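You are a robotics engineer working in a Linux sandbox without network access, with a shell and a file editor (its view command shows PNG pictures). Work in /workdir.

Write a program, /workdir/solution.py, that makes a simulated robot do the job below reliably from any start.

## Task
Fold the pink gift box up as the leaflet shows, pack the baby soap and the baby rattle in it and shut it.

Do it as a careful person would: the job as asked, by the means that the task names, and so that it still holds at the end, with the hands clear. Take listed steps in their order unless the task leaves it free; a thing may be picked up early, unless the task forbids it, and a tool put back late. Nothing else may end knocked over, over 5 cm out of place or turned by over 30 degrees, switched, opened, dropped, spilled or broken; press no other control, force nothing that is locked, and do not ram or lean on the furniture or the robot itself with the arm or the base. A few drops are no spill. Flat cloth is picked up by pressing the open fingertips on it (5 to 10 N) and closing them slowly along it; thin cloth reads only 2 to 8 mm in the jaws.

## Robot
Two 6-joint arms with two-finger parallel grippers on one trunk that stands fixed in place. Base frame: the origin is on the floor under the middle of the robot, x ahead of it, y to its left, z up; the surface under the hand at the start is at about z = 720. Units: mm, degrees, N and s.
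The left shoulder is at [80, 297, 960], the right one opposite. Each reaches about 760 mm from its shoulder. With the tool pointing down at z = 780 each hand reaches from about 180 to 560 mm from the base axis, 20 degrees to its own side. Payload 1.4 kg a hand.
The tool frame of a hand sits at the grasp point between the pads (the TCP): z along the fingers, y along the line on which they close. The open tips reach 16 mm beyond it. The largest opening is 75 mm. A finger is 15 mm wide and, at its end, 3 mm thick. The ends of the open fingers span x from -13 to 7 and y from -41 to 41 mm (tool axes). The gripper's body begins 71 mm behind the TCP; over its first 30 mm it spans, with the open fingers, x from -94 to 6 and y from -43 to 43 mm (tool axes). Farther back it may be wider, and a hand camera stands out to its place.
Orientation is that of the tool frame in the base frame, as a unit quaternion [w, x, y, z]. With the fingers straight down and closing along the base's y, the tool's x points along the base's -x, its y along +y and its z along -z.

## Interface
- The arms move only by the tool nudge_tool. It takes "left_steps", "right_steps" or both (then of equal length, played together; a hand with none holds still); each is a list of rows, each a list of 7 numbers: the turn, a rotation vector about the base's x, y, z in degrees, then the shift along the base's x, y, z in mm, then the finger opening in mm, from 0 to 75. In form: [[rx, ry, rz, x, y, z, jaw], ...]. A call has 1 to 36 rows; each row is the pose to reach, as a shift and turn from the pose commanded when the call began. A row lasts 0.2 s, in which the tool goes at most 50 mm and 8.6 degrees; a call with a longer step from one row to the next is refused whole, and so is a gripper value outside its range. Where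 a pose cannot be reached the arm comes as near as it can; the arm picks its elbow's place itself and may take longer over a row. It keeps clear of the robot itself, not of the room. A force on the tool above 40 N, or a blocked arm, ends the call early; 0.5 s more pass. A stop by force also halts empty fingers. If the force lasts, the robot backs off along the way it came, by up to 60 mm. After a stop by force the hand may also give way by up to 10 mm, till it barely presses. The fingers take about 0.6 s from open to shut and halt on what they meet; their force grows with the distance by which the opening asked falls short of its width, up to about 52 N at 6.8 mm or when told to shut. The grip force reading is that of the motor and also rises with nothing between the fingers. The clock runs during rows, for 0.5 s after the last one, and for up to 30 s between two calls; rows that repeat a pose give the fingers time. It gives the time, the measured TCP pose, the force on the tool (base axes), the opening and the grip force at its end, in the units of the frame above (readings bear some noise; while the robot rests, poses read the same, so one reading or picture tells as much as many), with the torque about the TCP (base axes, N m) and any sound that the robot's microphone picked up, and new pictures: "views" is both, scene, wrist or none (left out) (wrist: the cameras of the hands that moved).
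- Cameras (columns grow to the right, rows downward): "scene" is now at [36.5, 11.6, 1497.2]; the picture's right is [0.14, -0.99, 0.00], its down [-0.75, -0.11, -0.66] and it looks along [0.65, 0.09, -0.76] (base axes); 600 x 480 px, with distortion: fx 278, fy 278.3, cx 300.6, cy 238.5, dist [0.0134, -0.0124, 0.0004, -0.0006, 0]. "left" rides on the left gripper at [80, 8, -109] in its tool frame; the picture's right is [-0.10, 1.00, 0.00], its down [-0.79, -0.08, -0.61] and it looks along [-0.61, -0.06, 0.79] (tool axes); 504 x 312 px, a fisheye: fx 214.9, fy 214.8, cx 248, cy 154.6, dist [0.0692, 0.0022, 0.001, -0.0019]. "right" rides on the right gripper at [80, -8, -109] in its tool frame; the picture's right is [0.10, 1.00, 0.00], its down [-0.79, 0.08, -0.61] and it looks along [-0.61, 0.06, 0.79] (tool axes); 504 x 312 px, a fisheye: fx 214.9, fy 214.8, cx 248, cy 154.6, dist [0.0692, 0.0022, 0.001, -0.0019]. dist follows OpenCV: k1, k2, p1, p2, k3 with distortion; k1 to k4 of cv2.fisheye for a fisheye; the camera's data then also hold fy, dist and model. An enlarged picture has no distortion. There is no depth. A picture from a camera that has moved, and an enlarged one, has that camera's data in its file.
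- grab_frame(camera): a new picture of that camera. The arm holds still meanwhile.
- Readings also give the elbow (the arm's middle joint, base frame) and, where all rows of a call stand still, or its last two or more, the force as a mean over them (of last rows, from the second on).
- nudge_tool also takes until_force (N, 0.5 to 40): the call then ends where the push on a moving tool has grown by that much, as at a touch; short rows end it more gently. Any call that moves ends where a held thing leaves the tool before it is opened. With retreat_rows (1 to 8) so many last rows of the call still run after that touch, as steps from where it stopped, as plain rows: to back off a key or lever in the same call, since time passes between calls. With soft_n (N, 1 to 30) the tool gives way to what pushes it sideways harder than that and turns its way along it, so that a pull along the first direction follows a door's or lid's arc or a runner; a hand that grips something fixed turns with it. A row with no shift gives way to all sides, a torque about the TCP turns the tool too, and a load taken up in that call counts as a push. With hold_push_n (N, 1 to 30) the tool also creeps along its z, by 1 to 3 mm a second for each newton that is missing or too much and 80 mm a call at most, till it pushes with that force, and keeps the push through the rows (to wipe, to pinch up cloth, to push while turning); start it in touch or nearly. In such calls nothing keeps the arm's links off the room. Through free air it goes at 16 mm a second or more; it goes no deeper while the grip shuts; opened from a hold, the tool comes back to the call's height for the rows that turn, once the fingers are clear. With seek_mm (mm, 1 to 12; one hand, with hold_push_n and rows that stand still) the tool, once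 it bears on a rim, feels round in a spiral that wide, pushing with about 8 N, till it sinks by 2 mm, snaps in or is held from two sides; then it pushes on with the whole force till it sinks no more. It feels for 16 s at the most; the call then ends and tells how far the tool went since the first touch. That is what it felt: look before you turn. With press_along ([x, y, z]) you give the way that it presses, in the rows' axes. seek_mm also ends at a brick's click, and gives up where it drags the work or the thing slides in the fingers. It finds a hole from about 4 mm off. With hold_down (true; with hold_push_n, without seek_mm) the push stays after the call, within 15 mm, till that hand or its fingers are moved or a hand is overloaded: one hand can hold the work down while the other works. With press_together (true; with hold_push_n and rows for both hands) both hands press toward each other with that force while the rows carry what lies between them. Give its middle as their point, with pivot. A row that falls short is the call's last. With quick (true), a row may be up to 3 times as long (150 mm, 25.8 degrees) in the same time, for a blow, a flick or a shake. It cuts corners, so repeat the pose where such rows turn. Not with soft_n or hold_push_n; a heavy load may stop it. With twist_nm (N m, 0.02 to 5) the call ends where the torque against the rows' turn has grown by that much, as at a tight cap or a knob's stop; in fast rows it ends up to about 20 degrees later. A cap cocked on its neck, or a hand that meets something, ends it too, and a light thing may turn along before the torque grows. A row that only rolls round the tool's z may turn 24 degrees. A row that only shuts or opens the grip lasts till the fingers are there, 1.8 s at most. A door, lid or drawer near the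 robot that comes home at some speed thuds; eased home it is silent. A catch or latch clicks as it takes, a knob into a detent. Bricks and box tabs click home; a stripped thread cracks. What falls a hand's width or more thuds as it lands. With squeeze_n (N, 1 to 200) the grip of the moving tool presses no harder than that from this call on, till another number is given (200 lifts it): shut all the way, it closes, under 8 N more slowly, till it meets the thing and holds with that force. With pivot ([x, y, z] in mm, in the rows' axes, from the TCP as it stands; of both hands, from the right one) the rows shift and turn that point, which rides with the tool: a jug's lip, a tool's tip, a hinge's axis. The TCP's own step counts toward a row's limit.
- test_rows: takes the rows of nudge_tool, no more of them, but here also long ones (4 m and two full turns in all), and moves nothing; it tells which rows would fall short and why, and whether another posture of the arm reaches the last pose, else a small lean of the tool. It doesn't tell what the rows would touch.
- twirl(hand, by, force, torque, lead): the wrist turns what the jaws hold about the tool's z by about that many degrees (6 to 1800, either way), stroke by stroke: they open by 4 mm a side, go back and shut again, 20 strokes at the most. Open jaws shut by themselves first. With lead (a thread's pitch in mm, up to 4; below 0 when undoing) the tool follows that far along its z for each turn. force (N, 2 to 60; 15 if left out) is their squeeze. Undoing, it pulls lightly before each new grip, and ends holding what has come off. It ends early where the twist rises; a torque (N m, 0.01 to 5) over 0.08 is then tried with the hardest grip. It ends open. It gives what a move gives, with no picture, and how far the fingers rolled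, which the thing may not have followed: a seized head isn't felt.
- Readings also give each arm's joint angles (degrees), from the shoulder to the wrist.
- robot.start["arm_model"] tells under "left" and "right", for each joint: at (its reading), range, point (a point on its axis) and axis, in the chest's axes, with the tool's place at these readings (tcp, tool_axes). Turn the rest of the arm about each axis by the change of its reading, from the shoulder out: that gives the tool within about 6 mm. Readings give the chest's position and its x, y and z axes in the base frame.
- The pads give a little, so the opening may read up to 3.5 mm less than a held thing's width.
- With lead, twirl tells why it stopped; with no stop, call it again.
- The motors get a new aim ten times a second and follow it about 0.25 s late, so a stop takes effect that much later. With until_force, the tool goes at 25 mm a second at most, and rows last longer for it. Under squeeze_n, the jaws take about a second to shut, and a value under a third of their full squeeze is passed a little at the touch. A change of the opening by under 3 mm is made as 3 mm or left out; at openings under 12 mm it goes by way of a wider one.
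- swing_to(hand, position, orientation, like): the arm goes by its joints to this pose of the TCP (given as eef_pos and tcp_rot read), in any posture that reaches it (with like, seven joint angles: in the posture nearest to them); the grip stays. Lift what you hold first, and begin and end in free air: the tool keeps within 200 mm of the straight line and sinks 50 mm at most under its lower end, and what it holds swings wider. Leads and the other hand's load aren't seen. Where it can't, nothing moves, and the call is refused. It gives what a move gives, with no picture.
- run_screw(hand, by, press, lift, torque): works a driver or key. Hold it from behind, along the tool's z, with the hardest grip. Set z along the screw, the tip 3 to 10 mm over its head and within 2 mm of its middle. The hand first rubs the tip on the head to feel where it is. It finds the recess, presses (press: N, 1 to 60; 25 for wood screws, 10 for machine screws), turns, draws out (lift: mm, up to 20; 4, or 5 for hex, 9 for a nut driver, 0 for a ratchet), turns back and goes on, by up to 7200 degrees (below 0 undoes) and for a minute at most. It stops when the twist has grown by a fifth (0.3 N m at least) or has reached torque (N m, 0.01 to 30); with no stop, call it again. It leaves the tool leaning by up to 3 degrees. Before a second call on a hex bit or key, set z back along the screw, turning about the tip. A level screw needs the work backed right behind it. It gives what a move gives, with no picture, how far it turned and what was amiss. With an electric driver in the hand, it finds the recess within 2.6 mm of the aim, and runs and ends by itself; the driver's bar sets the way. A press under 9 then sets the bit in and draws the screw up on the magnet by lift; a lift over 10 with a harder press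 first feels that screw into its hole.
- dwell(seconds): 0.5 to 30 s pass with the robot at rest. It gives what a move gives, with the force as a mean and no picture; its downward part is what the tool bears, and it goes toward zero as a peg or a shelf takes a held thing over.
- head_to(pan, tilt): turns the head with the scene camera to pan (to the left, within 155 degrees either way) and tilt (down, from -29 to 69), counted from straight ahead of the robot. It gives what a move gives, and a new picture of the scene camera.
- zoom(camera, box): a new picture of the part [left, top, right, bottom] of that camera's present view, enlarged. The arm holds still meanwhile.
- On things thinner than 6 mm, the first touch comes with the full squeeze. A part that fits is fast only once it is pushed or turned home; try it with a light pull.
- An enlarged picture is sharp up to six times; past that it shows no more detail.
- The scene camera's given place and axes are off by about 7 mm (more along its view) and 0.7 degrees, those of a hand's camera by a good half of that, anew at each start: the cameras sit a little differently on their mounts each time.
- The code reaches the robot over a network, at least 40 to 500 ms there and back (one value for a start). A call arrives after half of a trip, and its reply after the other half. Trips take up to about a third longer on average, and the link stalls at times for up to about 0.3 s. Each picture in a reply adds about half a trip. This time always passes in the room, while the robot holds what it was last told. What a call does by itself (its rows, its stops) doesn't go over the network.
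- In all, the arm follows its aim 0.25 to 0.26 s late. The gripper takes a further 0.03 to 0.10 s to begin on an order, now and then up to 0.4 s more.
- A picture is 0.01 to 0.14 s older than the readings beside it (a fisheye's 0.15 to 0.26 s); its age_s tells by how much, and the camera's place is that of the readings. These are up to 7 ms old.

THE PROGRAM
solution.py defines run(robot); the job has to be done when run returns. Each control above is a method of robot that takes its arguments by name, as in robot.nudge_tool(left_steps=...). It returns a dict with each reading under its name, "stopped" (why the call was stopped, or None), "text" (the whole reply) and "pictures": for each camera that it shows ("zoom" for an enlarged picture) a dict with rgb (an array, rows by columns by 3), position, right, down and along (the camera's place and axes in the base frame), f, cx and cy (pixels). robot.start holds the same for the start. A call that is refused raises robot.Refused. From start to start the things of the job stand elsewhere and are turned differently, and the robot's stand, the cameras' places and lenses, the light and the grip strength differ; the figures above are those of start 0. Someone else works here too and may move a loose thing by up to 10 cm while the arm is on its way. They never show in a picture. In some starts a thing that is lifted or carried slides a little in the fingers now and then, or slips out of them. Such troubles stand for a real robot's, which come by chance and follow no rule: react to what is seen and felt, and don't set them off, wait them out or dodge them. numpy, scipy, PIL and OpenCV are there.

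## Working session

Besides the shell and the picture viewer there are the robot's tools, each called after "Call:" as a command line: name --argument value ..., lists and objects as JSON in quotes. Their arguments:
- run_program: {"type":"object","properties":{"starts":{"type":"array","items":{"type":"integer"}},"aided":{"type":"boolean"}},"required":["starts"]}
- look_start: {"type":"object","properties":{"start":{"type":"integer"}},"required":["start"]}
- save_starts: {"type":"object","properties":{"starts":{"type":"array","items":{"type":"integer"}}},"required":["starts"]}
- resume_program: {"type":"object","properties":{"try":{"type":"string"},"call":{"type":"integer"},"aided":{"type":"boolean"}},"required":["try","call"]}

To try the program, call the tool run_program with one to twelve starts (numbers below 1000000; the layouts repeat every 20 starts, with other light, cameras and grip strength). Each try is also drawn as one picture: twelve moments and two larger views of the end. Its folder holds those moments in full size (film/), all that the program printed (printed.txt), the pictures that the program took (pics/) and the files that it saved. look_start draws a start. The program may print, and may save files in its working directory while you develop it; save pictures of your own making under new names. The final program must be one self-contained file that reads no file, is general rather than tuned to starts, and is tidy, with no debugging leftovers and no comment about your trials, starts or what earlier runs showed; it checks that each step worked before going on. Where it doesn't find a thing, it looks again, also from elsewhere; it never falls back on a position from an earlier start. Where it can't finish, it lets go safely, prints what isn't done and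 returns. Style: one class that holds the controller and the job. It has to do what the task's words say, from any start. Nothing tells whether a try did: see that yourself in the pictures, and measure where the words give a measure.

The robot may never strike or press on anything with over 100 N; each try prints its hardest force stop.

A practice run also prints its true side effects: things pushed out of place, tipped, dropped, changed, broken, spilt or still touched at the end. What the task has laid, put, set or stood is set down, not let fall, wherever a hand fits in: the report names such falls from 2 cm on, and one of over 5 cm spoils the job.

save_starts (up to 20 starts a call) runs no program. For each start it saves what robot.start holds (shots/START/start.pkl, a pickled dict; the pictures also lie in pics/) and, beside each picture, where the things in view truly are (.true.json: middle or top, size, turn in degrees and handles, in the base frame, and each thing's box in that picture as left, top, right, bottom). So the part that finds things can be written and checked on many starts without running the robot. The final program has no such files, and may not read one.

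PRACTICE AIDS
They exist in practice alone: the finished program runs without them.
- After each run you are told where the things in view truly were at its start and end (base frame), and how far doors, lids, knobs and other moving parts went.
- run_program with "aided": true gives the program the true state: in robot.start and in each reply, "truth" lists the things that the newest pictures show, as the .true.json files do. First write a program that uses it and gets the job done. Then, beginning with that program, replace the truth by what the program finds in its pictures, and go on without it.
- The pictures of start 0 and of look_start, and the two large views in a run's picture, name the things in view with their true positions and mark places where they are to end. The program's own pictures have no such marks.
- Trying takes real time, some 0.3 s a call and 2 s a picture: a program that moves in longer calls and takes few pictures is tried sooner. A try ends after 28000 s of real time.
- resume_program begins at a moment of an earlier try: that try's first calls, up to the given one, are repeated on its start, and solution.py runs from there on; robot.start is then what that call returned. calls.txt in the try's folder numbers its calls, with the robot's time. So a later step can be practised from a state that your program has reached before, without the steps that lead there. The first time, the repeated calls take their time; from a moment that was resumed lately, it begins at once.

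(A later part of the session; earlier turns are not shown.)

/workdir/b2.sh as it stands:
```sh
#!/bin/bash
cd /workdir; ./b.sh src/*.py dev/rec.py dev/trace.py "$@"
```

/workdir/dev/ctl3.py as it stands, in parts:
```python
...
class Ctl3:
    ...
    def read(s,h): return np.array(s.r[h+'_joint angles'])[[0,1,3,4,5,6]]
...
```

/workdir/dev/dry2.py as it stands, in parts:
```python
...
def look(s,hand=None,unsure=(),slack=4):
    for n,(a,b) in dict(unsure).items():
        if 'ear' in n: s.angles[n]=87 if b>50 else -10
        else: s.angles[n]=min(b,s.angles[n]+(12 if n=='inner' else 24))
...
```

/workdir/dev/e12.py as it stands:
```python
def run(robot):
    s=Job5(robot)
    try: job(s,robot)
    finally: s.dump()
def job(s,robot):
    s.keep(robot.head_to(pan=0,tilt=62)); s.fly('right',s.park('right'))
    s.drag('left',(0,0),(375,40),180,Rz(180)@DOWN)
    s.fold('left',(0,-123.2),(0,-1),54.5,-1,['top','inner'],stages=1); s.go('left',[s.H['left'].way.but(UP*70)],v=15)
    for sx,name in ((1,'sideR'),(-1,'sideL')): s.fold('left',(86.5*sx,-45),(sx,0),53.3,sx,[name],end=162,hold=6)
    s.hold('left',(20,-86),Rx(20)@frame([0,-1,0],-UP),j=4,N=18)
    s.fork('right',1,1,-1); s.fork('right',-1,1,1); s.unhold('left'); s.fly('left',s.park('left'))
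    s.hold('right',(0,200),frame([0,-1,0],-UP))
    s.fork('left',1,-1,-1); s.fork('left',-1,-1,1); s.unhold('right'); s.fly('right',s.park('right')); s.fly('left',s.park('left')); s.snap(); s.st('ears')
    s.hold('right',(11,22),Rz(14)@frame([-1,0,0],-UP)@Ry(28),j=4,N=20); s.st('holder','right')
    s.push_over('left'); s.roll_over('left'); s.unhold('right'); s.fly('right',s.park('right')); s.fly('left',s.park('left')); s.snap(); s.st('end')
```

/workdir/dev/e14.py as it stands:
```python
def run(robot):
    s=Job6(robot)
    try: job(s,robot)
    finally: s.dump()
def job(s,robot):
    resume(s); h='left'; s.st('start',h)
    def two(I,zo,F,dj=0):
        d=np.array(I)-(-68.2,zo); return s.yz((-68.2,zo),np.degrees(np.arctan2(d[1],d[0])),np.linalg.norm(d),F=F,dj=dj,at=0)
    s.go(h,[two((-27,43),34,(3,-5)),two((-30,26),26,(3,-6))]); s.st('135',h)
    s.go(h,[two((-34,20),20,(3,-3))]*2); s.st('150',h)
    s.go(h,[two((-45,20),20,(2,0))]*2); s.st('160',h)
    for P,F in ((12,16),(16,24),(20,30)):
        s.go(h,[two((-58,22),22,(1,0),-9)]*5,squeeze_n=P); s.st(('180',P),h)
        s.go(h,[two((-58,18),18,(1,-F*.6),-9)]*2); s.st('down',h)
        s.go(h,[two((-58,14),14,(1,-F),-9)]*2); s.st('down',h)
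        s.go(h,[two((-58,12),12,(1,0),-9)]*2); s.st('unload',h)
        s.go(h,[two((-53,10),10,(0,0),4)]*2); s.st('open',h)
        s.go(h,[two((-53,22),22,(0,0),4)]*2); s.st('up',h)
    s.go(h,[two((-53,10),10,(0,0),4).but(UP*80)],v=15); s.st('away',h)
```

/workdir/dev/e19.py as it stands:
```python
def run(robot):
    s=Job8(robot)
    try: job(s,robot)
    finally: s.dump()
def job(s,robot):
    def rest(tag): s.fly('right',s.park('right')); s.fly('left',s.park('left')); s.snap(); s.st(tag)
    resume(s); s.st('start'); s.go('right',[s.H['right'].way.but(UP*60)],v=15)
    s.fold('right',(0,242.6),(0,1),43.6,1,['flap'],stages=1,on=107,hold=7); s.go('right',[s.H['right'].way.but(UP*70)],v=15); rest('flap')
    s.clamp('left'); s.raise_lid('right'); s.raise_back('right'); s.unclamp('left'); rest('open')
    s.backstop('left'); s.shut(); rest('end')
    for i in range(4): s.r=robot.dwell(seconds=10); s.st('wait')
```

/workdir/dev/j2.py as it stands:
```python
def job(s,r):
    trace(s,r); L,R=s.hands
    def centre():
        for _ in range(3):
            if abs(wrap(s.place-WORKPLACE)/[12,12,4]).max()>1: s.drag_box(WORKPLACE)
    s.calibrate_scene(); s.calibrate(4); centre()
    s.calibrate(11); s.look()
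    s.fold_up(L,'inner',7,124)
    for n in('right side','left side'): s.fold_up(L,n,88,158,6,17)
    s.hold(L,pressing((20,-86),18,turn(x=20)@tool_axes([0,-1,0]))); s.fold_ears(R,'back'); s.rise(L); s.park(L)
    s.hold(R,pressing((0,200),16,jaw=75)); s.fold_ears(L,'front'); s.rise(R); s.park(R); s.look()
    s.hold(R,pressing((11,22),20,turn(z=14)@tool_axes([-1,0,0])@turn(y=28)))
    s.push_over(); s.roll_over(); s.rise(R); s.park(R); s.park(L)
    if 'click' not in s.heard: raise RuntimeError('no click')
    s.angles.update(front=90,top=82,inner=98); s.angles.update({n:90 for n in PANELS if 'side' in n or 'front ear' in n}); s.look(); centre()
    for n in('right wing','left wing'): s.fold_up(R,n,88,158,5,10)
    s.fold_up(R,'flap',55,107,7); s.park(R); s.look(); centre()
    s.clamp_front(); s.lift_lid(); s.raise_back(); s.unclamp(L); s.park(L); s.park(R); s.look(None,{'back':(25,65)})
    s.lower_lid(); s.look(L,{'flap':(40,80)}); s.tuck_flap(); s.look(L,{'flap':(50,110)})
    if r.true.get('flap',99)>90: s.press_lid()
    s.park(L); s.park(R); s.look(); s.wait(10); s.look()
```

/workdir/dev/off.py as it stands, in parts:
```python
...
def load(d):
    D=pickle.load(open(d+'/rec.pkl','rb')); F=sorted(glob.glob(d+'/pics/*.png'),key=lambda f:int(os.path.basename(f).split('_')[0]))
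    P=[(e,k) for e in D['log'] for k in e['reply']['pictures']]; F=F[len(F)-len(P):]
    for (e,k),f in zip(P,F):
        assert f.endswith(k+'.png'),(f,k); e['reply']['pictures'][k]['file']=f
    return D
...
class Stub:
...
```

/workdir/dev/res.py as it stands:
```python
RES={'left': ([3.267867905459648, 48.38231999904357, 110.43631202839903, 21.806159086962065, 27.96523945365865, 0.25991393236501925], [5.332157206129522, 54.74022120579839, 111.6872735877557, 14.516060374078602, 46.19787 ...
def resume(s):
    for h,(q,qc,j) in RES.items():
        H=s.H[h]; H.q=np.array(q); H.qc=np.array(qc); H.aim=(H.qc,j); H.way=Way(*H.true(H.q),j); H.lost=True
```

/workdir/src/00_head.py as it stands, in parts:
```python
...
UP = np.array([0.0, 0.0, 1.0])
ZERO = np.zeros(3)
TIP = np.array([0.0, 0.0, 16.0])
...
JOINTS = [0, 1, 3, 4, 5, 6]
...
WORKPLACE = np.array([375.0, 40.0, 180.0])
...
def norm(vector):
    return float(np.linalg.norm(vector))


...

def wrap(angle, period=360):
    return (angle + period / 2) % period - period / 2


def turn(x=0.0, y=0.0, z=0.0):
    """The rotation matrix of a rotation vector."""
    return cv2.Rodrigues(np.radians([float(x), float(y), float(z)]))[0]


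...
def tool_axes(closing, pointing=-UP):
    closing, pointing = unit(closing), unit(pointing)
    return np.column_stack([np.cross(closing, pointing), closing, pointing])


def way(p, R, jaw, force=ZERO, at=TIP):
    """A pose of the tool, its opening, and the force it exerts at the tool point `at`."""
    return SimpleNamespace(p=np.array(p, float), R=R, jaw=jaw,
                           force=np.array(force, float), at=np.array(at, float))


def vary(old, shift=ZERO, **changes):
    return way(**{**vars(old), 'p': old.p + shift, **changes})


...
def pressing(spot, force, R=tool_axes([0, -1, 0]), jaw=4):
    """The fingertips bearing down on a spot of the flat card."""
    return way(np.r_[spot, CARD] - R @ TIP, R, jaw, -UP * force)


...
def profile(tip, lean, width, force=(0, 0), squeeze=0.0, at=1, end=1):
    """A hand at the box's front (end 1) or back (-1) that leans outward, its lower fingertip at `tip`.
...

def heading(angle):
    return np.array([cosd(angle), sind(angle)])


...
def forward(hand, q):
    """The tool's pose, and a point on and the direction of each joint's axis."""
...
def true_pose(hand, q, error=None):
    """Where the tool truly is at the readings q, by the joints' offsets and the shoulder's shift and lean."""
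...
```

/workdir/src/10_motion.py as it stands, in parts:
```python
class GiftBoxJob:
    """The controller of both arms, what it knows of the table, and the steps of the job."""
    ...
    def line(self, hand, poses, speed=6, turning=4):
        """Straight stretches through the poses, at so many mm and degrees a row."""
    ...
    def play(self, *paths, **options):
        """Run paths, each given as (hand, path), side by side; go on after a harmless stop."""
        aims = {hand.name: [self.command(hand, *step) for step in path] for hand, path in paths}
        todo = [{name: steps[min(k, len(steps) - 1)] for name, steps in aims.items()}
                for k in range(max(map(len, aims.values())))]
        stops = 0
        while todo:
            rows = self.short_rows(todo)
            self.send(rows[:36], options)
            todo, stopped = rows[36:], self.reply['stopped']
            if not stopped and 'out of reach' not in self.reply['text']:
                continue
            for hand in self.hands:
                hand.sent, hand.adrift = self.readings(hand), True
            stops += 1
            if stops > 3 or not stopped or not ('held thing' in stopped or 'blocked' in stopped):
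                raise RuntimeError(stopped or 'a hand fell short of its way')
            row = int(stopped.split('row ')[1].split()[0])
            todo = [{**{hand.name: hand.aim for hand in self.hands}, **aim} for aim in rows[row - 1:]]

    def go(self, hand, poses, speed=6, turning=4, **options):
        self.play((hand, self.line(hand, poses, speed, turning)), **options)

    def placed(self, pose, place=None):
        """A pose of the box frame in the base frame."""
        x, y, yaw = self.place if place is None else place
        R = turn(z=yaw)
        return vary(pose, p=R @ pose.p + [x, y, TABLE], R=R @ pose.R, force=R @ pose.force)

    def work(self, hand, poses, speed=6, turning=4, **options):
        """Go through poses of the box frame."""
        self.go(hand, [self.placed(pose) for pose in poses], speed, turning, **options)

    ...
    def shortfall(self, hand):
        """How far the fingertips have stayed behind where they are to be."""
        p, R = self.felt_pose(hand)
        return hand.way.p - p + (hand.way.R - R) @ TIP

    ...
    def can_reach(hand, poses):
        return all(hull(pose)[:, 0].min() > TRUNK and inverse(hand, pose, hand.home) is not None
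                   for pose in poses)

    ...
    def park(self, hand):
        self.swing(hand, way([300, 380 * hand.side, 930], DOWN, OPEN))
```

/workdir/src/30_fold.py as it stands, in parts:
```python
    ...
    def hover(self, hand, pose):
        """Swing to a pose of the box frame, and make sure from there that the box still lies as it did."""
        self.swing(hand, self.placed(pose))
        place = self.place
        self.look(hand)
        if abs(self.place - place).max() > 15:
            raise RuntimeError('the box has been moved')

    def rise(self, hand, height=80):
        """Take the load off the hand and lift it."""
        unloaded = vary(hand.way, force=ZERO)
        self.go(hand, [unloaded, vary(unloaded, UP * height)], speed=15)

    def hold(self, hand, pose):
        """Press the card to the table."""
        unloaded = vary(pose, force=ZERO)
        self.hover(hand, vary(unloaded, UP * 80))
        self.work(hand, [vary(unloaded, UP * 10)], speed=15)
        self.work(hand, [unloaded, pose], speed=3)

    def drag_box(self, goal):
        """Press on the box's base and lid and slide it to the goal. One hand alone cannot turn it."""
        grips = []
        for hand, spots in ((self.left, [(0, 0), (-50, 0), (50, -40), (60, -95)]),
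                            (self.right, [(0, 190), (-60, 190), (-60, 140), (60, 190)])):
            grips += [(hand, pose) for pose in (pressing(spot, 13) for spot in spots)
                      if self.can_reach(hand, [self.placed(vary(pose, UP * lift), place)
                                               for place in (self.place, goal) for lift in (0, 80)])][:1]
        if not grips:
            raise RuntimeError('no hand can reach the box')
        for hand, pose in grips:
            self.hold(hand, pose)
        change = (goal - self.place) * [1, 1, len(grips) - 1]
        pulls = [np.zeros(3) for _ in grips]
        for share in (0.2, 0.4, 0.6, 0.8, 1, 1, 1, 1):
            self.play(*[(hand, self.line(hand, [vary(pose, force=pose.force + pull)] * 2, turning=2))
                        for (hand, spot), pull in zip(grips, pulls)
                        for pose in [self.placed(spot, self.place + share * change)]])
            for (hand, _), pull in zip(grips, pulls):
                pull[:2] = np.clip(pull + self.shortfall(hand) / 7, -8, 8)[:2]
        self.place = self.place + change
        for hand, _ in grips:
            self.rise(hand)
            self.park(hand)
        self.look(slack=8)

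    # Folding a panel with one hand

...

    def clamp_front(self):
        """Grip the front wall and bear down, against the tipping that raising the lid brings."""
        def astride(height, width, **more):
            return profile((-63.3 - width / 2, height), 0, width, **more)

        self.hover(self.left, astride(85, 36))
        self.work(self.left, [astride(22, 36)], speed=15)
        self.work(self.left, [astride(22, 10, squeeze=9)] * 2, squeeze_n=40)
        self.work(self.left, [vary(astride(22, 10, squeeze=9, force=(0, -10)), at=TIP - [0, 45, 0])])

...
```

View /workdir/runs/046_start0/film.png

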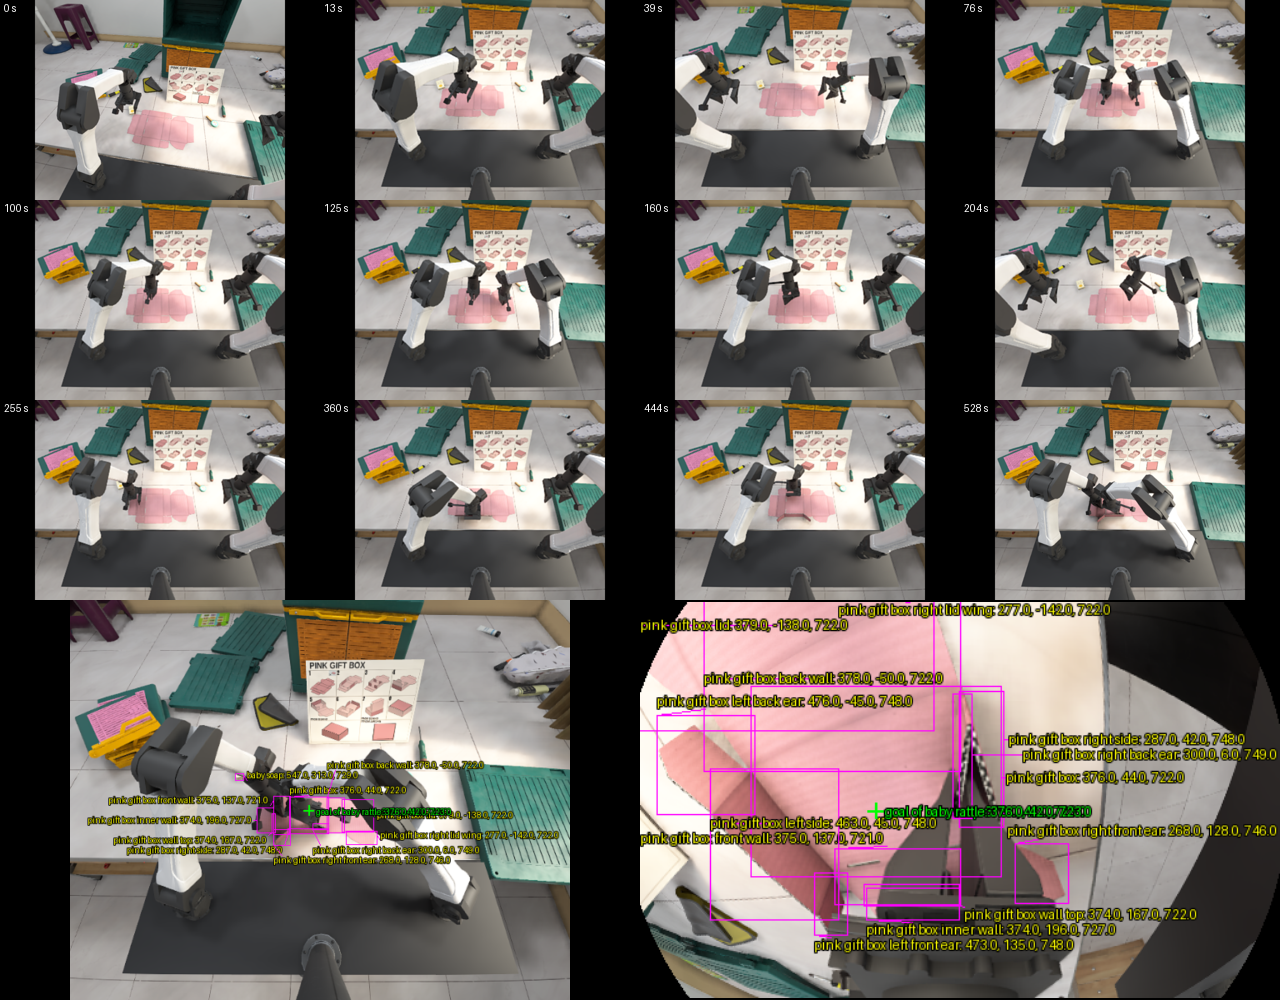

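```bash
cd /workdir && cat dev/off.py; grep -n "hold\|holder" dev/e19.py dev/e14.py dev/e12.py | cut -c1-260 | head -20
```

```text
# offline helpers: load(run dir) -> rec with rgb attached
import pickle,glob,os,sys,numpy as np,cv2
sys.path.insert(0,'/workdir/dev'); from mont import mont
np.set_printoptions(precision=2,suppress=True,linewidth=190)
def source(*extra):
    return ''.join(open(f).read() for f in sorted(glob.glob('/workdir/src/*.py'))+list(extra))
exec(compile(source(),'src','exec'))
def load(d):
    D=pickle.load(open(d+'/rec.pkl','rb')); F=sorted(glob.glob(d+'/pics/*.png'),key=lambda f:int(os.path.basename(f).split('_')[0]))
    P=[(e,k) for e in D['log'] for k in e['reply']['pictures']]; F=F[len(F)-len(P):]
    for (e,k),f in zip(P,F):
        assert f.endswith(k+'.png'),(f,k); e['reply']['pictures'][k]['file']=f
    return D
def pic(e):
    p=dict(list(e['reply']['pictures'].values())[0]); p['rgb']=cv2.imread(p['file'])[...,::-1].copy(); return p
class Stub:
    Refused=KeyError
    def __init__(s,start): s.start=start
def restore(s,st):
    import copy; st=copy.deepcopy(st)
    for k,v in st.items():
        if k=='hands':
            for h,d in zip(s.hands,v): vars(h).update(d)
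        elif k=='overview': s.overview=SimpleNamespace(**v,pink=np.zeros((480,600)))
        else: setattr(s,k,v)
    return s
def jobof(D,st=None): return restore(GiftBoxJob(Stub(D['start'])),st or D['end'])
def camof(s,D,i):
    e=D['log'][i]; p=pic(e); name=e['kw'].get('camera','scene'); hand={'left':s.left,'right':s.right}.get(name)
    s.reply=[x for x in D['log'][:i+1] if 'left_opening' in x['reply']][-1]['reply']
    if hand:
        hand.sent=e['state']['hands'][hand.side<0]['sent']; P,R=s.felt_pose(hand); P,R=P+R@hand.mount[0],R@hand.mount[1]
    else: P,R=p['position']+s.head_shift,s.head_turn@squared_up([p[k] for k in('right','down','along')])
    return s.developed(p,P,R,hand)
dev/e19.py:8:    s.fold('right',(0,242.6),(0,1),43.6,1,['flap'],stages=1,on=107,hold=7); s.go('right',[s.H['right'].way.but(UP*70)],v=15); rest('flap')
dev/e12.py:9:    for sx,name in ((1,'sideR'),(-1,'sideL')): s.fold('left',(86.5*sx,-45),(sx,0),53.3,sx,[name],end=162,hold=6)
dev/e12.py:10:    s.hold('left',(20,-86),Rx(20)@frame([0,-1,0],-UP),j=4,N=18)
dev/e12.py:11:    s.fork('right',1,1,-1); s.fork('right',-1,1,1); s.unhold('left'); s.fly('left',s.park('left'))
dev/e12.py:12:    s.hold('right',(0,200),frame([0,-1,0],-UP))
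dev/e12.py:13:    s.fork('left',1,-1,-1); s.fork('left',-1,-1,1); s.unhold('right'); s.fly('right',s.park('right')); s.fly('left',s.park('left')); s.snap(); s.st('ears')
dev/e12.py:14:    s.hold('right',(11,22),Rz(14)@frame([-1,0,0],-UP)@Ry(28),j=4,N=20); s.st('holder','right')
dev/e12.py:15:    s.push_over('left'); s.roll_over('left'); s.unhold('right'); s.fly('right',s.park('right')); s.fly('left',s.park('left')); s.snap(); s.st('end')
```

```bash
cd /workdir && cat > dev/t30.py <<'E'
from off import *
for run in sys.argv[1:]:
    D=pickle.load(open(f'runs/{run}/rec.pkl','rb')); s=GiftBoxJob(Stub(pickle.load(open('shots/0/start.pkl','rb'))))
    L=D['log']
    for i,e in enumerate(L):
        if e['call']!='nudge_tool': continue
        for k,h in enumerate(e['state']['hands']):
            if h['name']+'_steps' not in e['kw']: continue
            h=SimpleNamespace(**h); q=np.array(e['reply'][h.name+'_joint angles'])[JOINTS]; lead=h.sent-q
            lag=forward(h,h.sent)[0]-forward(h,q)[0]
            st=e['reply']['stopped']
            if st or norm(lag)>95 or abs(lead[:3]).max()>9.8 or abs(lead[3:]).max()>24:
                print(run[4:],i+1,e['where'][-5:][:2],h.name[0],'lead',lead.round(1),'plan',(h.sent-h.q).round(1),'lag',lag.round(),round(norm(lag)),(st or '')[:45])
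E
PYTHONPATH=dev python3 dev/t30.py 046_start0 046_start8 046_start15 | cut -c1-230
```

```text
Traceback (most recent call last):
  File "/workdir/dev/t30.py", line 1, in <module>
    from off import *
  File "/workdir/dev/off.py", line 2, in <module>
    import pickle,glob,os,sys,numpy as np,cv2
ModuleNotFoundError: No module named 'cv2'
```

```bash
cd /workdir && echo $PYTHONPATH; python3 dev/t30.py 046_start0 046_start8 046_start15 | cut -c1-230
```

```text
start0 198 ['work', 'go'] l lead [ -0.6   6.    0.5 -22.9   1.7  -4.7] plan [ -0.4   7.    0.3 -22.8   2.4  -4.8] lag [ 52. -23. -88.] 105 
start0 205 ['work', 'go'] l lead [  0.1   4.1   1.  -23.3   4.1  -3. ] plan [  0.2   4.1   1.9 -24.2   4.4  -3.4] lag [ 62. -27. -72.] 99 
start0 212 ['work', 'go'] l lead [  0.1   4.    1.1 -23.6   3.9  -3.1] plan [  0.2   4.2   1.9 -24.2   4.3  -3.4] lag [ 63. -28. -73.] 100 
start0 219 ['work', 'go'] l lead [  0.    4.6   1.4 -24.5   5.   -2.7] plan [  0.2   5.    2.3 -24.2   4.   -3.3] lag [ 66. -27. -71.] 100 
start0 239 ['work', 'go'] l lead [-0.3  9.8  3.8 -8.3 -4.2 -0.8] plan [-0.4 10.1  4.7 -9.2 -4.5 -0.9] lag [-36.  10. -95.] 102 
start0 241 ['work', 'go'] l lead [ 1.   5.4  3.9 10.2 -7.5  3.4] plan [ 0.4  5.8  4.9  9.2 -9.9  3. ] lag [-86.  35. -68.] 115 
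start0 247 ['work', 'go'] l lead [-0.3  9.7  3.8 -8.5 -4.3 -0.9] plan [-0.4 10.1  4.7 -9.2 -4.5 -0.9] lag [-34.   9. -93.] 100 
start0 249 ['work', 'go'] l lead [ 1.   5.4  4.6  8.5 -7.6  3.1] plan [  0.4   5.8   4.8   9.3 -10.1   3. ] lag [-85.  35. -68.] 114 
start0 255 ['work', 'go'] l lead [-0.3  9.5  3.7 -8.4 -4.  -0.9] plan [-0.4  9.9  4.6 -9.3 -4.4 -1. ] lag [-34.  10. -90.] 97 
start0 256 ['work', 'go'] l lead [  0.9   7.8   4.8  11.7 -11.3   4. ] plan [  0.4   8.7   5.1  12.4 -14.    3.7] lag [-110.   53.  -80.] 146 
start0 263 ['work', 'go'] l lead [  0.2   8.6   4.5  14.9 -16.3   5.1] plan [ -0.2   8.9   3.9  14.7 -17.2   5.1] lag [-127.   57.  -85.] 163 stopped in row 20 (left hand): the arm was bl
start0 264 ['work', 'go'] l lead [  0.1   7.1   4.7  13.9 -15.9   5.1] plan [ -0.2   8.9   3.9  14.7 -17.2   5.1] lag [-121.   53.  -74.] 151 
start0 271 ['work', 'go'] l lead [ -0.1   6.9   4.5  12.5 -18.    4.5] plan [ -0.1   9.4   3.9  12.1 -16.    4. ] lag [-120.   43.  -68.] 145 
start0 292 ['work', 'go'] r lead [ 1.2 -1.8  1.3  0.2 -0.8 -7.2] plan [ 0.4 -1.3  0.9 -0.7 -0.7 -0.6] lag [-5.  2.  8.] 9 stopped in row 22 (left hand): the force on t
start8 224 ['work', 'go'] l lead [ -0.6   6.9  -0.  -22.5   0.7  -4.5] plan [ -0.4   7.4   0.6 -22.8   1.6  -4.8] lag [ 48. -24. -93.] 108 
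start8 231 ['work', 'go'] l lead [  0.1   6.1  -0.3 -23.2   3.4  -3.6] plan [  0.2   6.3   0.4 -24.2   3.5  -3.4] lag [ 60. -28. -84.] 107 
start8 238 ['work', 'go'] l lead [  0.2   4.7   2.  -24.8   3.4  -2.6] plan [  0.2   5.3   2.5 -24.2   2.   -3.2] lag [ 60. -31. -75.] 101 
start8 246 ['work', 'go'] l lead [  0.1   5.3   2.3 -23.8   2.9  -2.7] plan [  0.1   5.4   2.6 -23.3   1.7  -2.9] lag [ 54. -28. -74.] 96 
start8 258 ['work', 'go'] l lead [ 0.1  9.1  5.7 -9.1 -4.7 -0.6] plan [ 0.2 10.3  4.8 -8.7 -4.2 -0.7] lag [ -38.    7. -103.] 110 
start8 260 ['work', 'go'] l lead [ 1.2  6.1  4.7 11.6 -7.8  3.5] plan [ 0.4  6.3  5.2 10.7 -9.7  3.2] lag [-100.   40.  -83.] 135 stopped in row 10 (left hand): the arm was bl
start8 261 ['work', 'go'] l lead [ 1.1  6.1  4.4 12.1 -7.9  3.6] plan [ 0.4  6.3  5.2 10.7 -9.7  3.2] lag [-99.  40. -82.] 135 stopped in row 4 (left hand): the arm was blo
start8 261 ['work', 'go'] r lead [ 0.  -0.   0.2  0.   0.2 -0.2] plan [-0.4 -1.3  0.9  0.7  0.7 -0.6] lag [-1. -0. -0.] 1 stopped in row 4 (left hand): the arm was blo
start8 262 ['work', 'go'] l lead [ 1.   6.1  4.2 12.6 -8.1  3.5] plan [ 0.4  6.3  5.2 10.7 -9.7  3.2] lag [-99.  41. -82.] 135 stopped in row 4 (left hand): the arm was blo
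start8 262 ['work', 'go'] r lead [ 0.  -0.   0.2  0.   0.2 -0.2] plan [-0.4 -1.3  0.9  0.7  0.7 -0.6] lag [-1. -0. -0.] 1 stopped in row 4 (left hand): the arm was blo
start8 263 ['work', 'go'] l lead [ 0.9  6.1  4.1 12.8 -8.4  3.6] plan [ 0.4  6.3  5.2 10.7 -9.7  3.2] lag [-99.  41. -83.] 135 stopped in row 4 (left hand): the arm was blo
start8 263 ['work', 'go'] r lead [ 0.  -0.   0.2  0.   0.2 -0.2] plan [-0.4 -1.3  0.9  0.7  0.7 -0.6] lag [-1. -0. -0.] 1 stopped in row 4 (left hand): the arm was blo
start15 223 ['work', 'go'] l lead [ -4.3  11.6  -6.6  -5.3   0.3 -10.5] plan [ -0.4   6.7   0.9 -13.3   5.5  -4. ] lag [ 39.   7. -64.] 75 stopped in row 10 (left hand): the force on t
```

```bash
cd /workdir && python3 - <<'E'
import pickle,numpy as np
np.set_printoptions(precision=1,suppress=True,linewidth=200)
for run,ii in (('046_start8',(259,260)),('046_start0',(240,262,263)),):
    L=pickle.load(open(f'runs/{run}/rec.pkl','rb'))['log']
    for i in ii:
        e=L[i]; print(run,i+1,'dt',round(e['reply']['time_s']-L[i-1]['reply']['time_s'],1),{k:v for k,v in e['kw'].items() if 'steps' not in k}); print(np.array(e['kw']['left_steps'])[-4:],len(e['kw']['left_steps'])); print(e['reply']['text'][:700] if i==259 else e['reply']['left_joint angles'])
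E
```

```text
046_start8 260 dt 3.4 {}
[[  2.2 -13.5   0.7 -66.4  31.6  20.4  57.9]
 [  2.4 -15.7   0.3 -73.9  35.9  20.3  57.2]
 [  2.6 -18.2  -1.4 -79.2  39.7  19.8  56.4]
 [  2.8 -20.9  -1.9 -84.2  43.1  18.6  55.6]] 10
time_s: 486.9
left_eef_pos: [489.0, 74.3, 753.8]
left_tcp_rot: [0.225, 0.714, 0.631, 0.203]
left_ft_force: [-1.0, 0.6, 3.6]
left_wrist_torque: [-0.06, 0.14, 0.02]
left_opening: 55.4
left_finger_force: 0.1
left_joint angles: [38.2, 46.7, 0.0, 105.5, -3.2, 107.7, -63.9]
left_elbow: [227.0, 168.9, 1140.9]
right_eef_pos: [291.3, -382.9, 933.3]
right_tcp_rot: [-0.018, -0.001, 1.0, -0.017]
right_ft_force: [0.7, -0.5, -1.2]
right_wrist_torque: [0.05, 0.02, -0.02]
right_opening: 75.0
right_finger_force: 0.0
right_joint angles: [-15.4, 5.8, 0.0, 109.6, 66.1, 92.4, -15.4]
right_elbow: [105.1, -312.1, 1223.0]
left joints allow a turn about the tool's z of: [50.0, -190.0]
chest position: [-0.0, 0.2, 960
046_start8 261 dt 2.1 {}
[[  1.7   5.5  -0.5 -23.    8.1 -24.4  55.6]
 [  3.4  11.1  -0.8 -47.4  17.6 -46.4  55.6]
 [  5.1  16.6  -0.9 -73.   28.3 -65.9  55.6]
 [  6.9  22.2  -0.7 -99.6  40.  -82.6  55.6]] 4
[38.3, 46.7, 0.0, 105.8, -3.7, 107.8, -64.0]
046_start0 241 dt 2.9 {}
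[[  4.8 -14.7   0.5 -60.4  28.2  23.9  59.4]
 [  5.2 -17.    0.2 -67.7  31.6  23.9  58.6]
 [  5.6 -19.5  -0.7 -73.4  34.7  23.3  57.7]
 [  6.  -22.2  -2.2 -77.4  37.4  22.4  56.7]] 10
[39.0, 44.2, 0.0, 111.4, -4.2, 109.4, -56.5]
046_start0 263 dt 5.2 {'squeeze_n': 25}
[[   6.   -15.3   -0.9 -111.    43.9   13.9   32.4]
 [   6.4  -13.5   -0.9 -117.6   46.7   11.6   29.5]
 [   6.7  -11.4   -0.7 -122.3   47.9   11.5   26.8]
 [   6.7  -11.4   -0.7 -122.3   47.9   11.5   26.8]] 20
[43.7, 41.6, 0.0, 117.6, -5.2, 112.1, -50.7]
046_start0 264 dt 1.7 {'squeeze_n': 25}
[[   2.4   12.3   -0.5  -46.9   19.9  -42.5   26.8]
 [   3.5   18.5   -0.2  -72.6   31.5  -59.7   26.8]
 [   4.8   24.7    0.4  -99.5   43.9  -73.8   26.8]
 [   6.    31.     1.4 -127.1   56.8  -84.6   26.8]] 5
[43.8, 43.1, 0.0, 117.4, -4.2, 111.7, -50.7]
```

```bash
cd /workdir
python3 - <<'E'
p='src/30_fold.py'; s=open(p).read()
a=s.index("    def drag_box"); b=s.index("    # Folding a panel with one hand")
s=s[:a]+'''    def drag_blank(self, goal):
        """Press on both ends of the flat box and slide it to the goal. One hand alone cannot turn it."""
        grips = []
        for hand, rows in ((self.left, (-150, -95, 0)), (self.right, (230, 180, 135))):
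            grips += [(hand, pose) for pose in (pressing((x, y), 14) for y in rows for x in (0, -60, 60))
                      if self.can_reach(hand, [self.placed(vary(pose, UP * lift), place)
                                               for place in (self.place, goal) for lift in (0, 80)])][:1]
        if not grips:
            raise RuntimeError('no hand can reach the box')
        for hand, pose in grips:
            self.hold(hand, pose)
        change = (goal - self.place) * [1, 1, len(grips) - 1]
        for share in (0.02, 0.25, 0.5, 0.75, 1, 1, 1, 1):
            paths = []
            for hand, pose in grips:
                pose = self.placed(pose, self.place + share * change)
                pull = hand.way.force[:2] + self.shortfall(hand)[:2] / 7 * (share > 0.02)
                pull += np.clip(60 * (pose.p - hand.way.p)[:2], -4, 4) * (share == 0.02)
                pose.force[:2] = pull / max(1, norm(pull) / 11)
                paths.append((hand, self.line(hand, [pose] * 2, turning=2)))
            self.play(*paths)
        self.place = self.place + change
        self.play(*[(hand, self.line(hand, [vary(hand.way, -self.shortfall(hand), force=ZERO)])) for hand, _ in grips])
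        for hand, _ in grips:
            self.rise(hand)
            self.park(hand)
        self.look(slack=8)

'''+s[b:]
open(p,'w').write(s)
E
grep -n "def play" -A24 src/10_motion.py | head -5
```

```text
109:    def play(self, *paths, **options):
110-        """Run paths, each given as (hand, path), side by side; go on after a harmless stop."""
111-        aims = {hand.name: [self.command(hand, *step) for step in path] for hand, path in paths}
112-        todo = [{name: steps[min(k, len(steps) - 1)] for name, steps in aims.items()}
113-                for k in range(max(map(len, aims.values())))]
```

```bash
cd /workdir && python3 - <<'E'
p='src/30_fold.py'; s=open(p).read()
a=s.index("        change = (goal - self.place)"); b=s.index("    # Folding a panel with one hand")
s=s[:a]+'''        change = (goal - self.place) * [1, 1, len(grips) - 1]
        pulls = {hand.name: capped(self.placed(pose, self.place + change).p - hand.way.p, 10) / 2
                 for hand, pose in grips}
        for share in (0.25, 0.5, 0.75, 1, 1, 1, 1):
            poses = [(hand, self.placed(pose, self.place + share * change)) for hand, pose in grips]
            self.play(*[(hand, self.line(hand, [vary(pose, force=pose.force + pulls[hand.name])] * 2))
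                        for hand, pose in poses])
            pulls = {hand.name: capped(pulls[hand.name] + self.shortfall(hand) * [1, 1, 0] / 7, 11)
                     for hand, _ in grips}
        self.play(*[(hand, self.line(hand, [vary(pose, force=ZERO)])) for hand, pose in poses])
        self.place = self.place + change
        for hand, _ in grips:
            self.rise(hand)
            self.park(hand)
        self.look(slack=8)

    def carry_tray(self, goal):
        """Take the box by its finished front wall and slide it to the goal."""
        self.clamp_front(0)
        grip = astride_front(20, 10, squeeze=9)
        self.work(self.left, [grip])
        self.place = goal
        self.work(self.left, [grip] * 2, turning=2)
        self.unclamp()
        self.park(self.left)
        self.look(slack=8)

'''+s[b:]
a=s.index("    def clamp_front(self)")
s=s[:a]+'''    def clamp_front(self, force):
        """Grip the front wall and bear down, against the tipping that raising the lid brings."""
        self.hover(self.left, astride_front(85, 36))
        self.work(self.left, [astride_front(22, 36)], speed=15)
        self.work(self.left, [astride_front(22, 10, squeeze=9)] * 2, squeeze_n=40)
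        self.work(self.left, [vary(astride_front(22, 10, squeeze=9), force=-UP * force, at=TIP - [0, 45, 0])])

    def unclamp(self):
        unloaded = vary(self.left.way, force=ZERO)
        self.go(self.left, [unloaded, unloaded, vary(unloaded, jaw=36)])
        self.rise(self.left, 70)

'''
s=s.replace('''        grip = astride_front(20, 10, squeeze=9)
        self.work(self.left, [grip])
        self.place = goal
        self.work(self.left, [grip] * 2, turning=2)
''','''        self.place = goal
        self.work(self.left, [astride_front(23, 10, squeeze=9)] * 2, speed=4, turning=2)
''')
open(p,'w').write(s)
p='src/00_head.py'; s=open(p).read()
s=s.replace('''def heading(angle):''','''def astride_front(height, width, squeeze=0.0):
    return profile((-63.3 - width / 2, height), 0, width, squeeze=squeeze)


def heading(angle):''')
s=s.replace('''def wrap(angle''','''def capped(vector, most):
    return vector / max(1, norm(vector) / most)


def wrap(angle''')
open(p,'w').write(s)
p='src/10_motion.py'; s=open(p).read()
s=s.replace('''            row = int(stopped.split('row ')[1].split()[0])
''','''            row = int(stopped.split('row ')[1].split()[0])
            if stops > 1 and row == len(rows) and 'blocked' in stopped:
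                return
''')
open(p,'w').write(s)
p='dev/j2.py'; s=open(p).read()
s=s.replace("s.drag_box(WORKPLACE)","(s.drag_blank if s.angles['front']<45 else s.carry_tray)(WORKPLACE)").replace("[12,12,4]","[10,12,3]")
s=s.replace("s.clamp_front();","s.clamp_front(10);").replace("s.unclamp(L)","s.unclamp()")
s=s.replace("pressing((20,-86),18,turn(x=20)@tool_axes([0,-1,0]))","pressing((0,-95),17,turn(x=28)@tool_axes([0,-1,0]))")
open(p,'w').write(s)
E
cat > dev/clear.py <<'E'
# appended to dry2: clearance between the hands / arms, trunk margin and joint margins per step
import traceback,collections
def balls(h,q,jaw):
    p,R=true_pose(h,q); pts=forward(h,q)[2]; s=jaw/2; B=[]
    for sg in(1,-1): B+=[((0,sg*(s+2),12),5),((-10,sg*(s+4),-10),14),((-20,sg*(s+9),-35),22),((-60,sg*12,-52),22),((-84,sg*10,-60),12)]
    B+=[((x,y,-83),15) for x in(-8,-32,-56,-80) for y in(-31,0,31)]+[((-44,0,z),31) for z in(-110,-135)]+[((x,0,-118),10) for x in(10,30,50)]+[((85,0,-118),22)]
    out=[np.r_[p+R@np.array(c,float),r] for c,r in B]
    for a,b,r in((pts[2],pts[3],38),(pts[3],pts[4],38),(pts[4],p+R@[-44,0,-150],36)): out+=[np.r_[a+(b-a)*k,r] for k in np.linspace(0,1,7)]
    return np.array(out)
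REP=collections.OrderedDict()
oldplay=GiftBoxJob.play
def play(s,*paths,**o):
    w=[x for x in traceback.extract_stack() if x.filename=='solution.py' and x.name not in('work','go','play','swing','hover','run','wrapped','rise','park')][-1]
    if w.name=='job': key='job:%d'%w.lineno
    else: key=w.name+':'+str([x for x in traceback.extract_stack() if x.name=='job'][0].lineno)
    P={h.name:p for h,p in paths}; e=REP.setdefault(key,dict(gap=999,trunk=999,joint=99,pitch=0))
    for k in range(max(map(len,P.values()))):
        B=[]
        for h in s.hands:
            q,pose=P[h.name][min(k,len(P[h.name])-1)] if h.name in P else (h.q,h.way)
            B.append(balls(h,q,pose.jaw))
            if h.name in P:
                low=B[-1][B[-1][:,2]-B[-1][:,3]<920]
                if len(low): e['trunk']=min(e['trunk'],round((low[:,0]-low[:,3]).min()-178))
                m=np.minimum(q-h.limits[0],h.limits[1]-q)
                if m.min()<e['joint']: e['joint']=round(m.min(),1); e['j']=h.name[0]+str(m.argmin())
        d=np.linalg.norm(B[0][:,None,:3]-B[1][None,:,:3],axis=2)-B[0][:,None,3]-B[1][None,:,3]
        e['gap']=min(e['gap'],round(d.min()))
    return oldplay(s,*paths,**o)
GiftBoxJob.play=play
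import atexit
atexit.register(lambda:[print(k,v) for k,v in REP.items()])
E
./b2.sh dev/j2.py && python3 dev/dry2.py 375 40 180 /workdir/dev/clear.py
```

```text
ok 568.3000000000002
job:1210 {'gap': 544, 'trunk': 117, 'joint': np.float64(9.1), 'pitch': 0, 'j': 'r3'}
fold_up:1212 {'gap': 445, 'trunk': 90, 'joint': np.float64(25.5), 'pitch': 0, 'j': 'l3'}
land:1212 {'gap': 450, 'trunk': 90, 'joint': np.float64(45.2), 'pitch': 0, 'j': 'l3'}
pinch_up:1212 {'gap': 346, 'trunk': 90, 'joint': np.float64(23.2), 'pitch': 0, 'j': 'l3'}
fold_up:1213 {'gap': 280, 'trunk': 22, 'joint': np.float64(15.6), 'pitch': 0, 'j': 'l3'}
land:1213 {'gap': 284, 'trunk': 21, 'joint': np.float64(18.7), 'pitch': 0, 'j': 'l3'}
pinch_up:1213 {'gap': 287, 'trunk': 22, 'joint': np.float64(13.3), 'pitch': 0, 'j': 'l3'}
sweep_over:1213 {'gap': 287, 'trunk': 39, 'joint': np.float64(2.0), 'pitch': 0, 'j': 'l3'}
hold:1214 {'gap': 328, 'trunk': 90, 'joint': np.float64(28.7), 'pitch': 0, 'j': 'l3'}
fork_ear:1214 {'gap': 45, 'trunk': 42, 'joint': np.float64(9.0), 'pitch': 0, 'j': 'r5'}
fold_ears:1214 {'gap': 140, 'trunk': 117, 'joint': np.float64(22.4), 'pitch': 0, 'j': 'r3'}
job:1214 {'gap': 453, 'trunk': 89, 'joint': np.float64(22.8), 'pitch': 0, 'j': 'l3'}
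hold:1215 {'gap': 423, 'trunk': 90, 'joint': np.float64(24.9), 'pitch': 0, 'j': 'r3'}
fork_ear:1215 {'gap': 71, 'trunk': 42, 'joint': np.float64(17.6), 'pitch': 0, 'j': 'l5'}
fold_ears:1215 {'gap': 184, 'trunk': 117, 'joint': np.float64(22.8), 'pitch': 0, 'j': 'l3'}
job:1215 {'gap': 423, 'trunk': 90, 'joint': np.float64(22.8), 'pitch': 0, 'j': 'r3'}
hold:1216 {'gap': 263, 'trunk': 126, 'joint': np.float64(8.3), 'pitch': 0, 'j': 'r5'}
push_over:1217 {'gap': 16, 'trunk': 81, 'joint': np.float64(24.9), 'pitch': 0, 'j': 'l3'}
roll_over:1217 {'gap': 9, 'trunk': 90, 'joint': np.float64(34.5), 'pitch': 0, 'j': 'l3'}
job:1217 {'gap': 9, 'trunk': 117, 'joint': np.float64(8.3), 'pitch': 0, 'j': 'r5'}
fold_up:1220 {'gap': 358, 'trunk': 27, 'joint': np.float64(25.0), 'pitch': 0, 'j': 'r3'}
land:1220 {'gap': 358, 'trunk': 28, 'joint': np.float64(28.4), 'pitch': 0, 'j': 'r3'}
pinch_up:1220 {'gap': 362, 'trunk': 34, 'joint': np.float64(16.7), 'pitch': 0, 'j': 'r3'}
sweep_over:1220 {'gap': 362, 'trunk': 49, 'joint': np.float64(7.3), 'pitch': 0, 'j': 'r3'}
fold_up:1221 {'gap': 391, 'trunk': 90, 'joint': np.float64(34.9), 'pitch': 0, 'j': 'r3'}
land:1221 {'gap': 478, 'trunk': 90, 'joint': np.float64(46.1), 'pitch': 0, 'j': 'r3'}
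pinch_up:1221 {'gap': 364, 'trunk': 90, 'joint': np.float64(27.2), 'pitch': 0, 'j': 'r3'}
sweep_over:1221 {'gap': 344, 'trunk': 90, 'joint': np.float64(21.8), 'pitch': 0, 'j': 'r3'}
job:1221 {'gap': 485, 'trunk': 117, 'joint': np.float64(22.8), 'pitch': 0, 'j': 'r3'}
clamp_front:1222 {'gap': 378, 'trunk': 90, 'joint': np.float64(24.2), 'pitch': 0, 'j': 'l3'}
lift_lid:1222 {'gap': 93, 'trunk': 85, 'joint': np.float64(10.4), 'pitch': 0, 'j': 'r3'}
raise_back:1222 {'gap': 75, 'trunk': 90, 'joint': np.float64(31.8), 'pitch': 0, 'j': 'r4'}
unclamp:1222 {'gap': 216, 'trunk': 90, 'joint': np.float64(34.7), 'pitch': 0, 'j': 'l3'}
job:1222 {'gap': 249, 'trunk': 80, 'joint': np.float64(22.8), 'pitch': 0, 'j': 'r3'}
lower_lid:1223 {'gap': 65, 'trunk': 77, 'joint': np.float64(24.7), 'pitch': 0, 'j': 'l4'}
tuck_flap:1223 {'gap': 51, 'trunk': 90, 'joint': np.float64(24.7), 'pitch': 0, 'j': 'l4'}
together:1223 {'gap': 43, 'trunk': 90, 'joint': np.float64(24.7), 'pitch': 0, 'j': 'l4'}
press_lid:1224 {'gap': 51, 'trunk': 90, 'joint': np.float64(15.0), 'pitch': 0, 'j': 'r3'}
job:1225 {'gap': 48, 'trunk': 81, 'joint': np.float64(15.6), 'pitch': 0, 'j': 'r3'}
```

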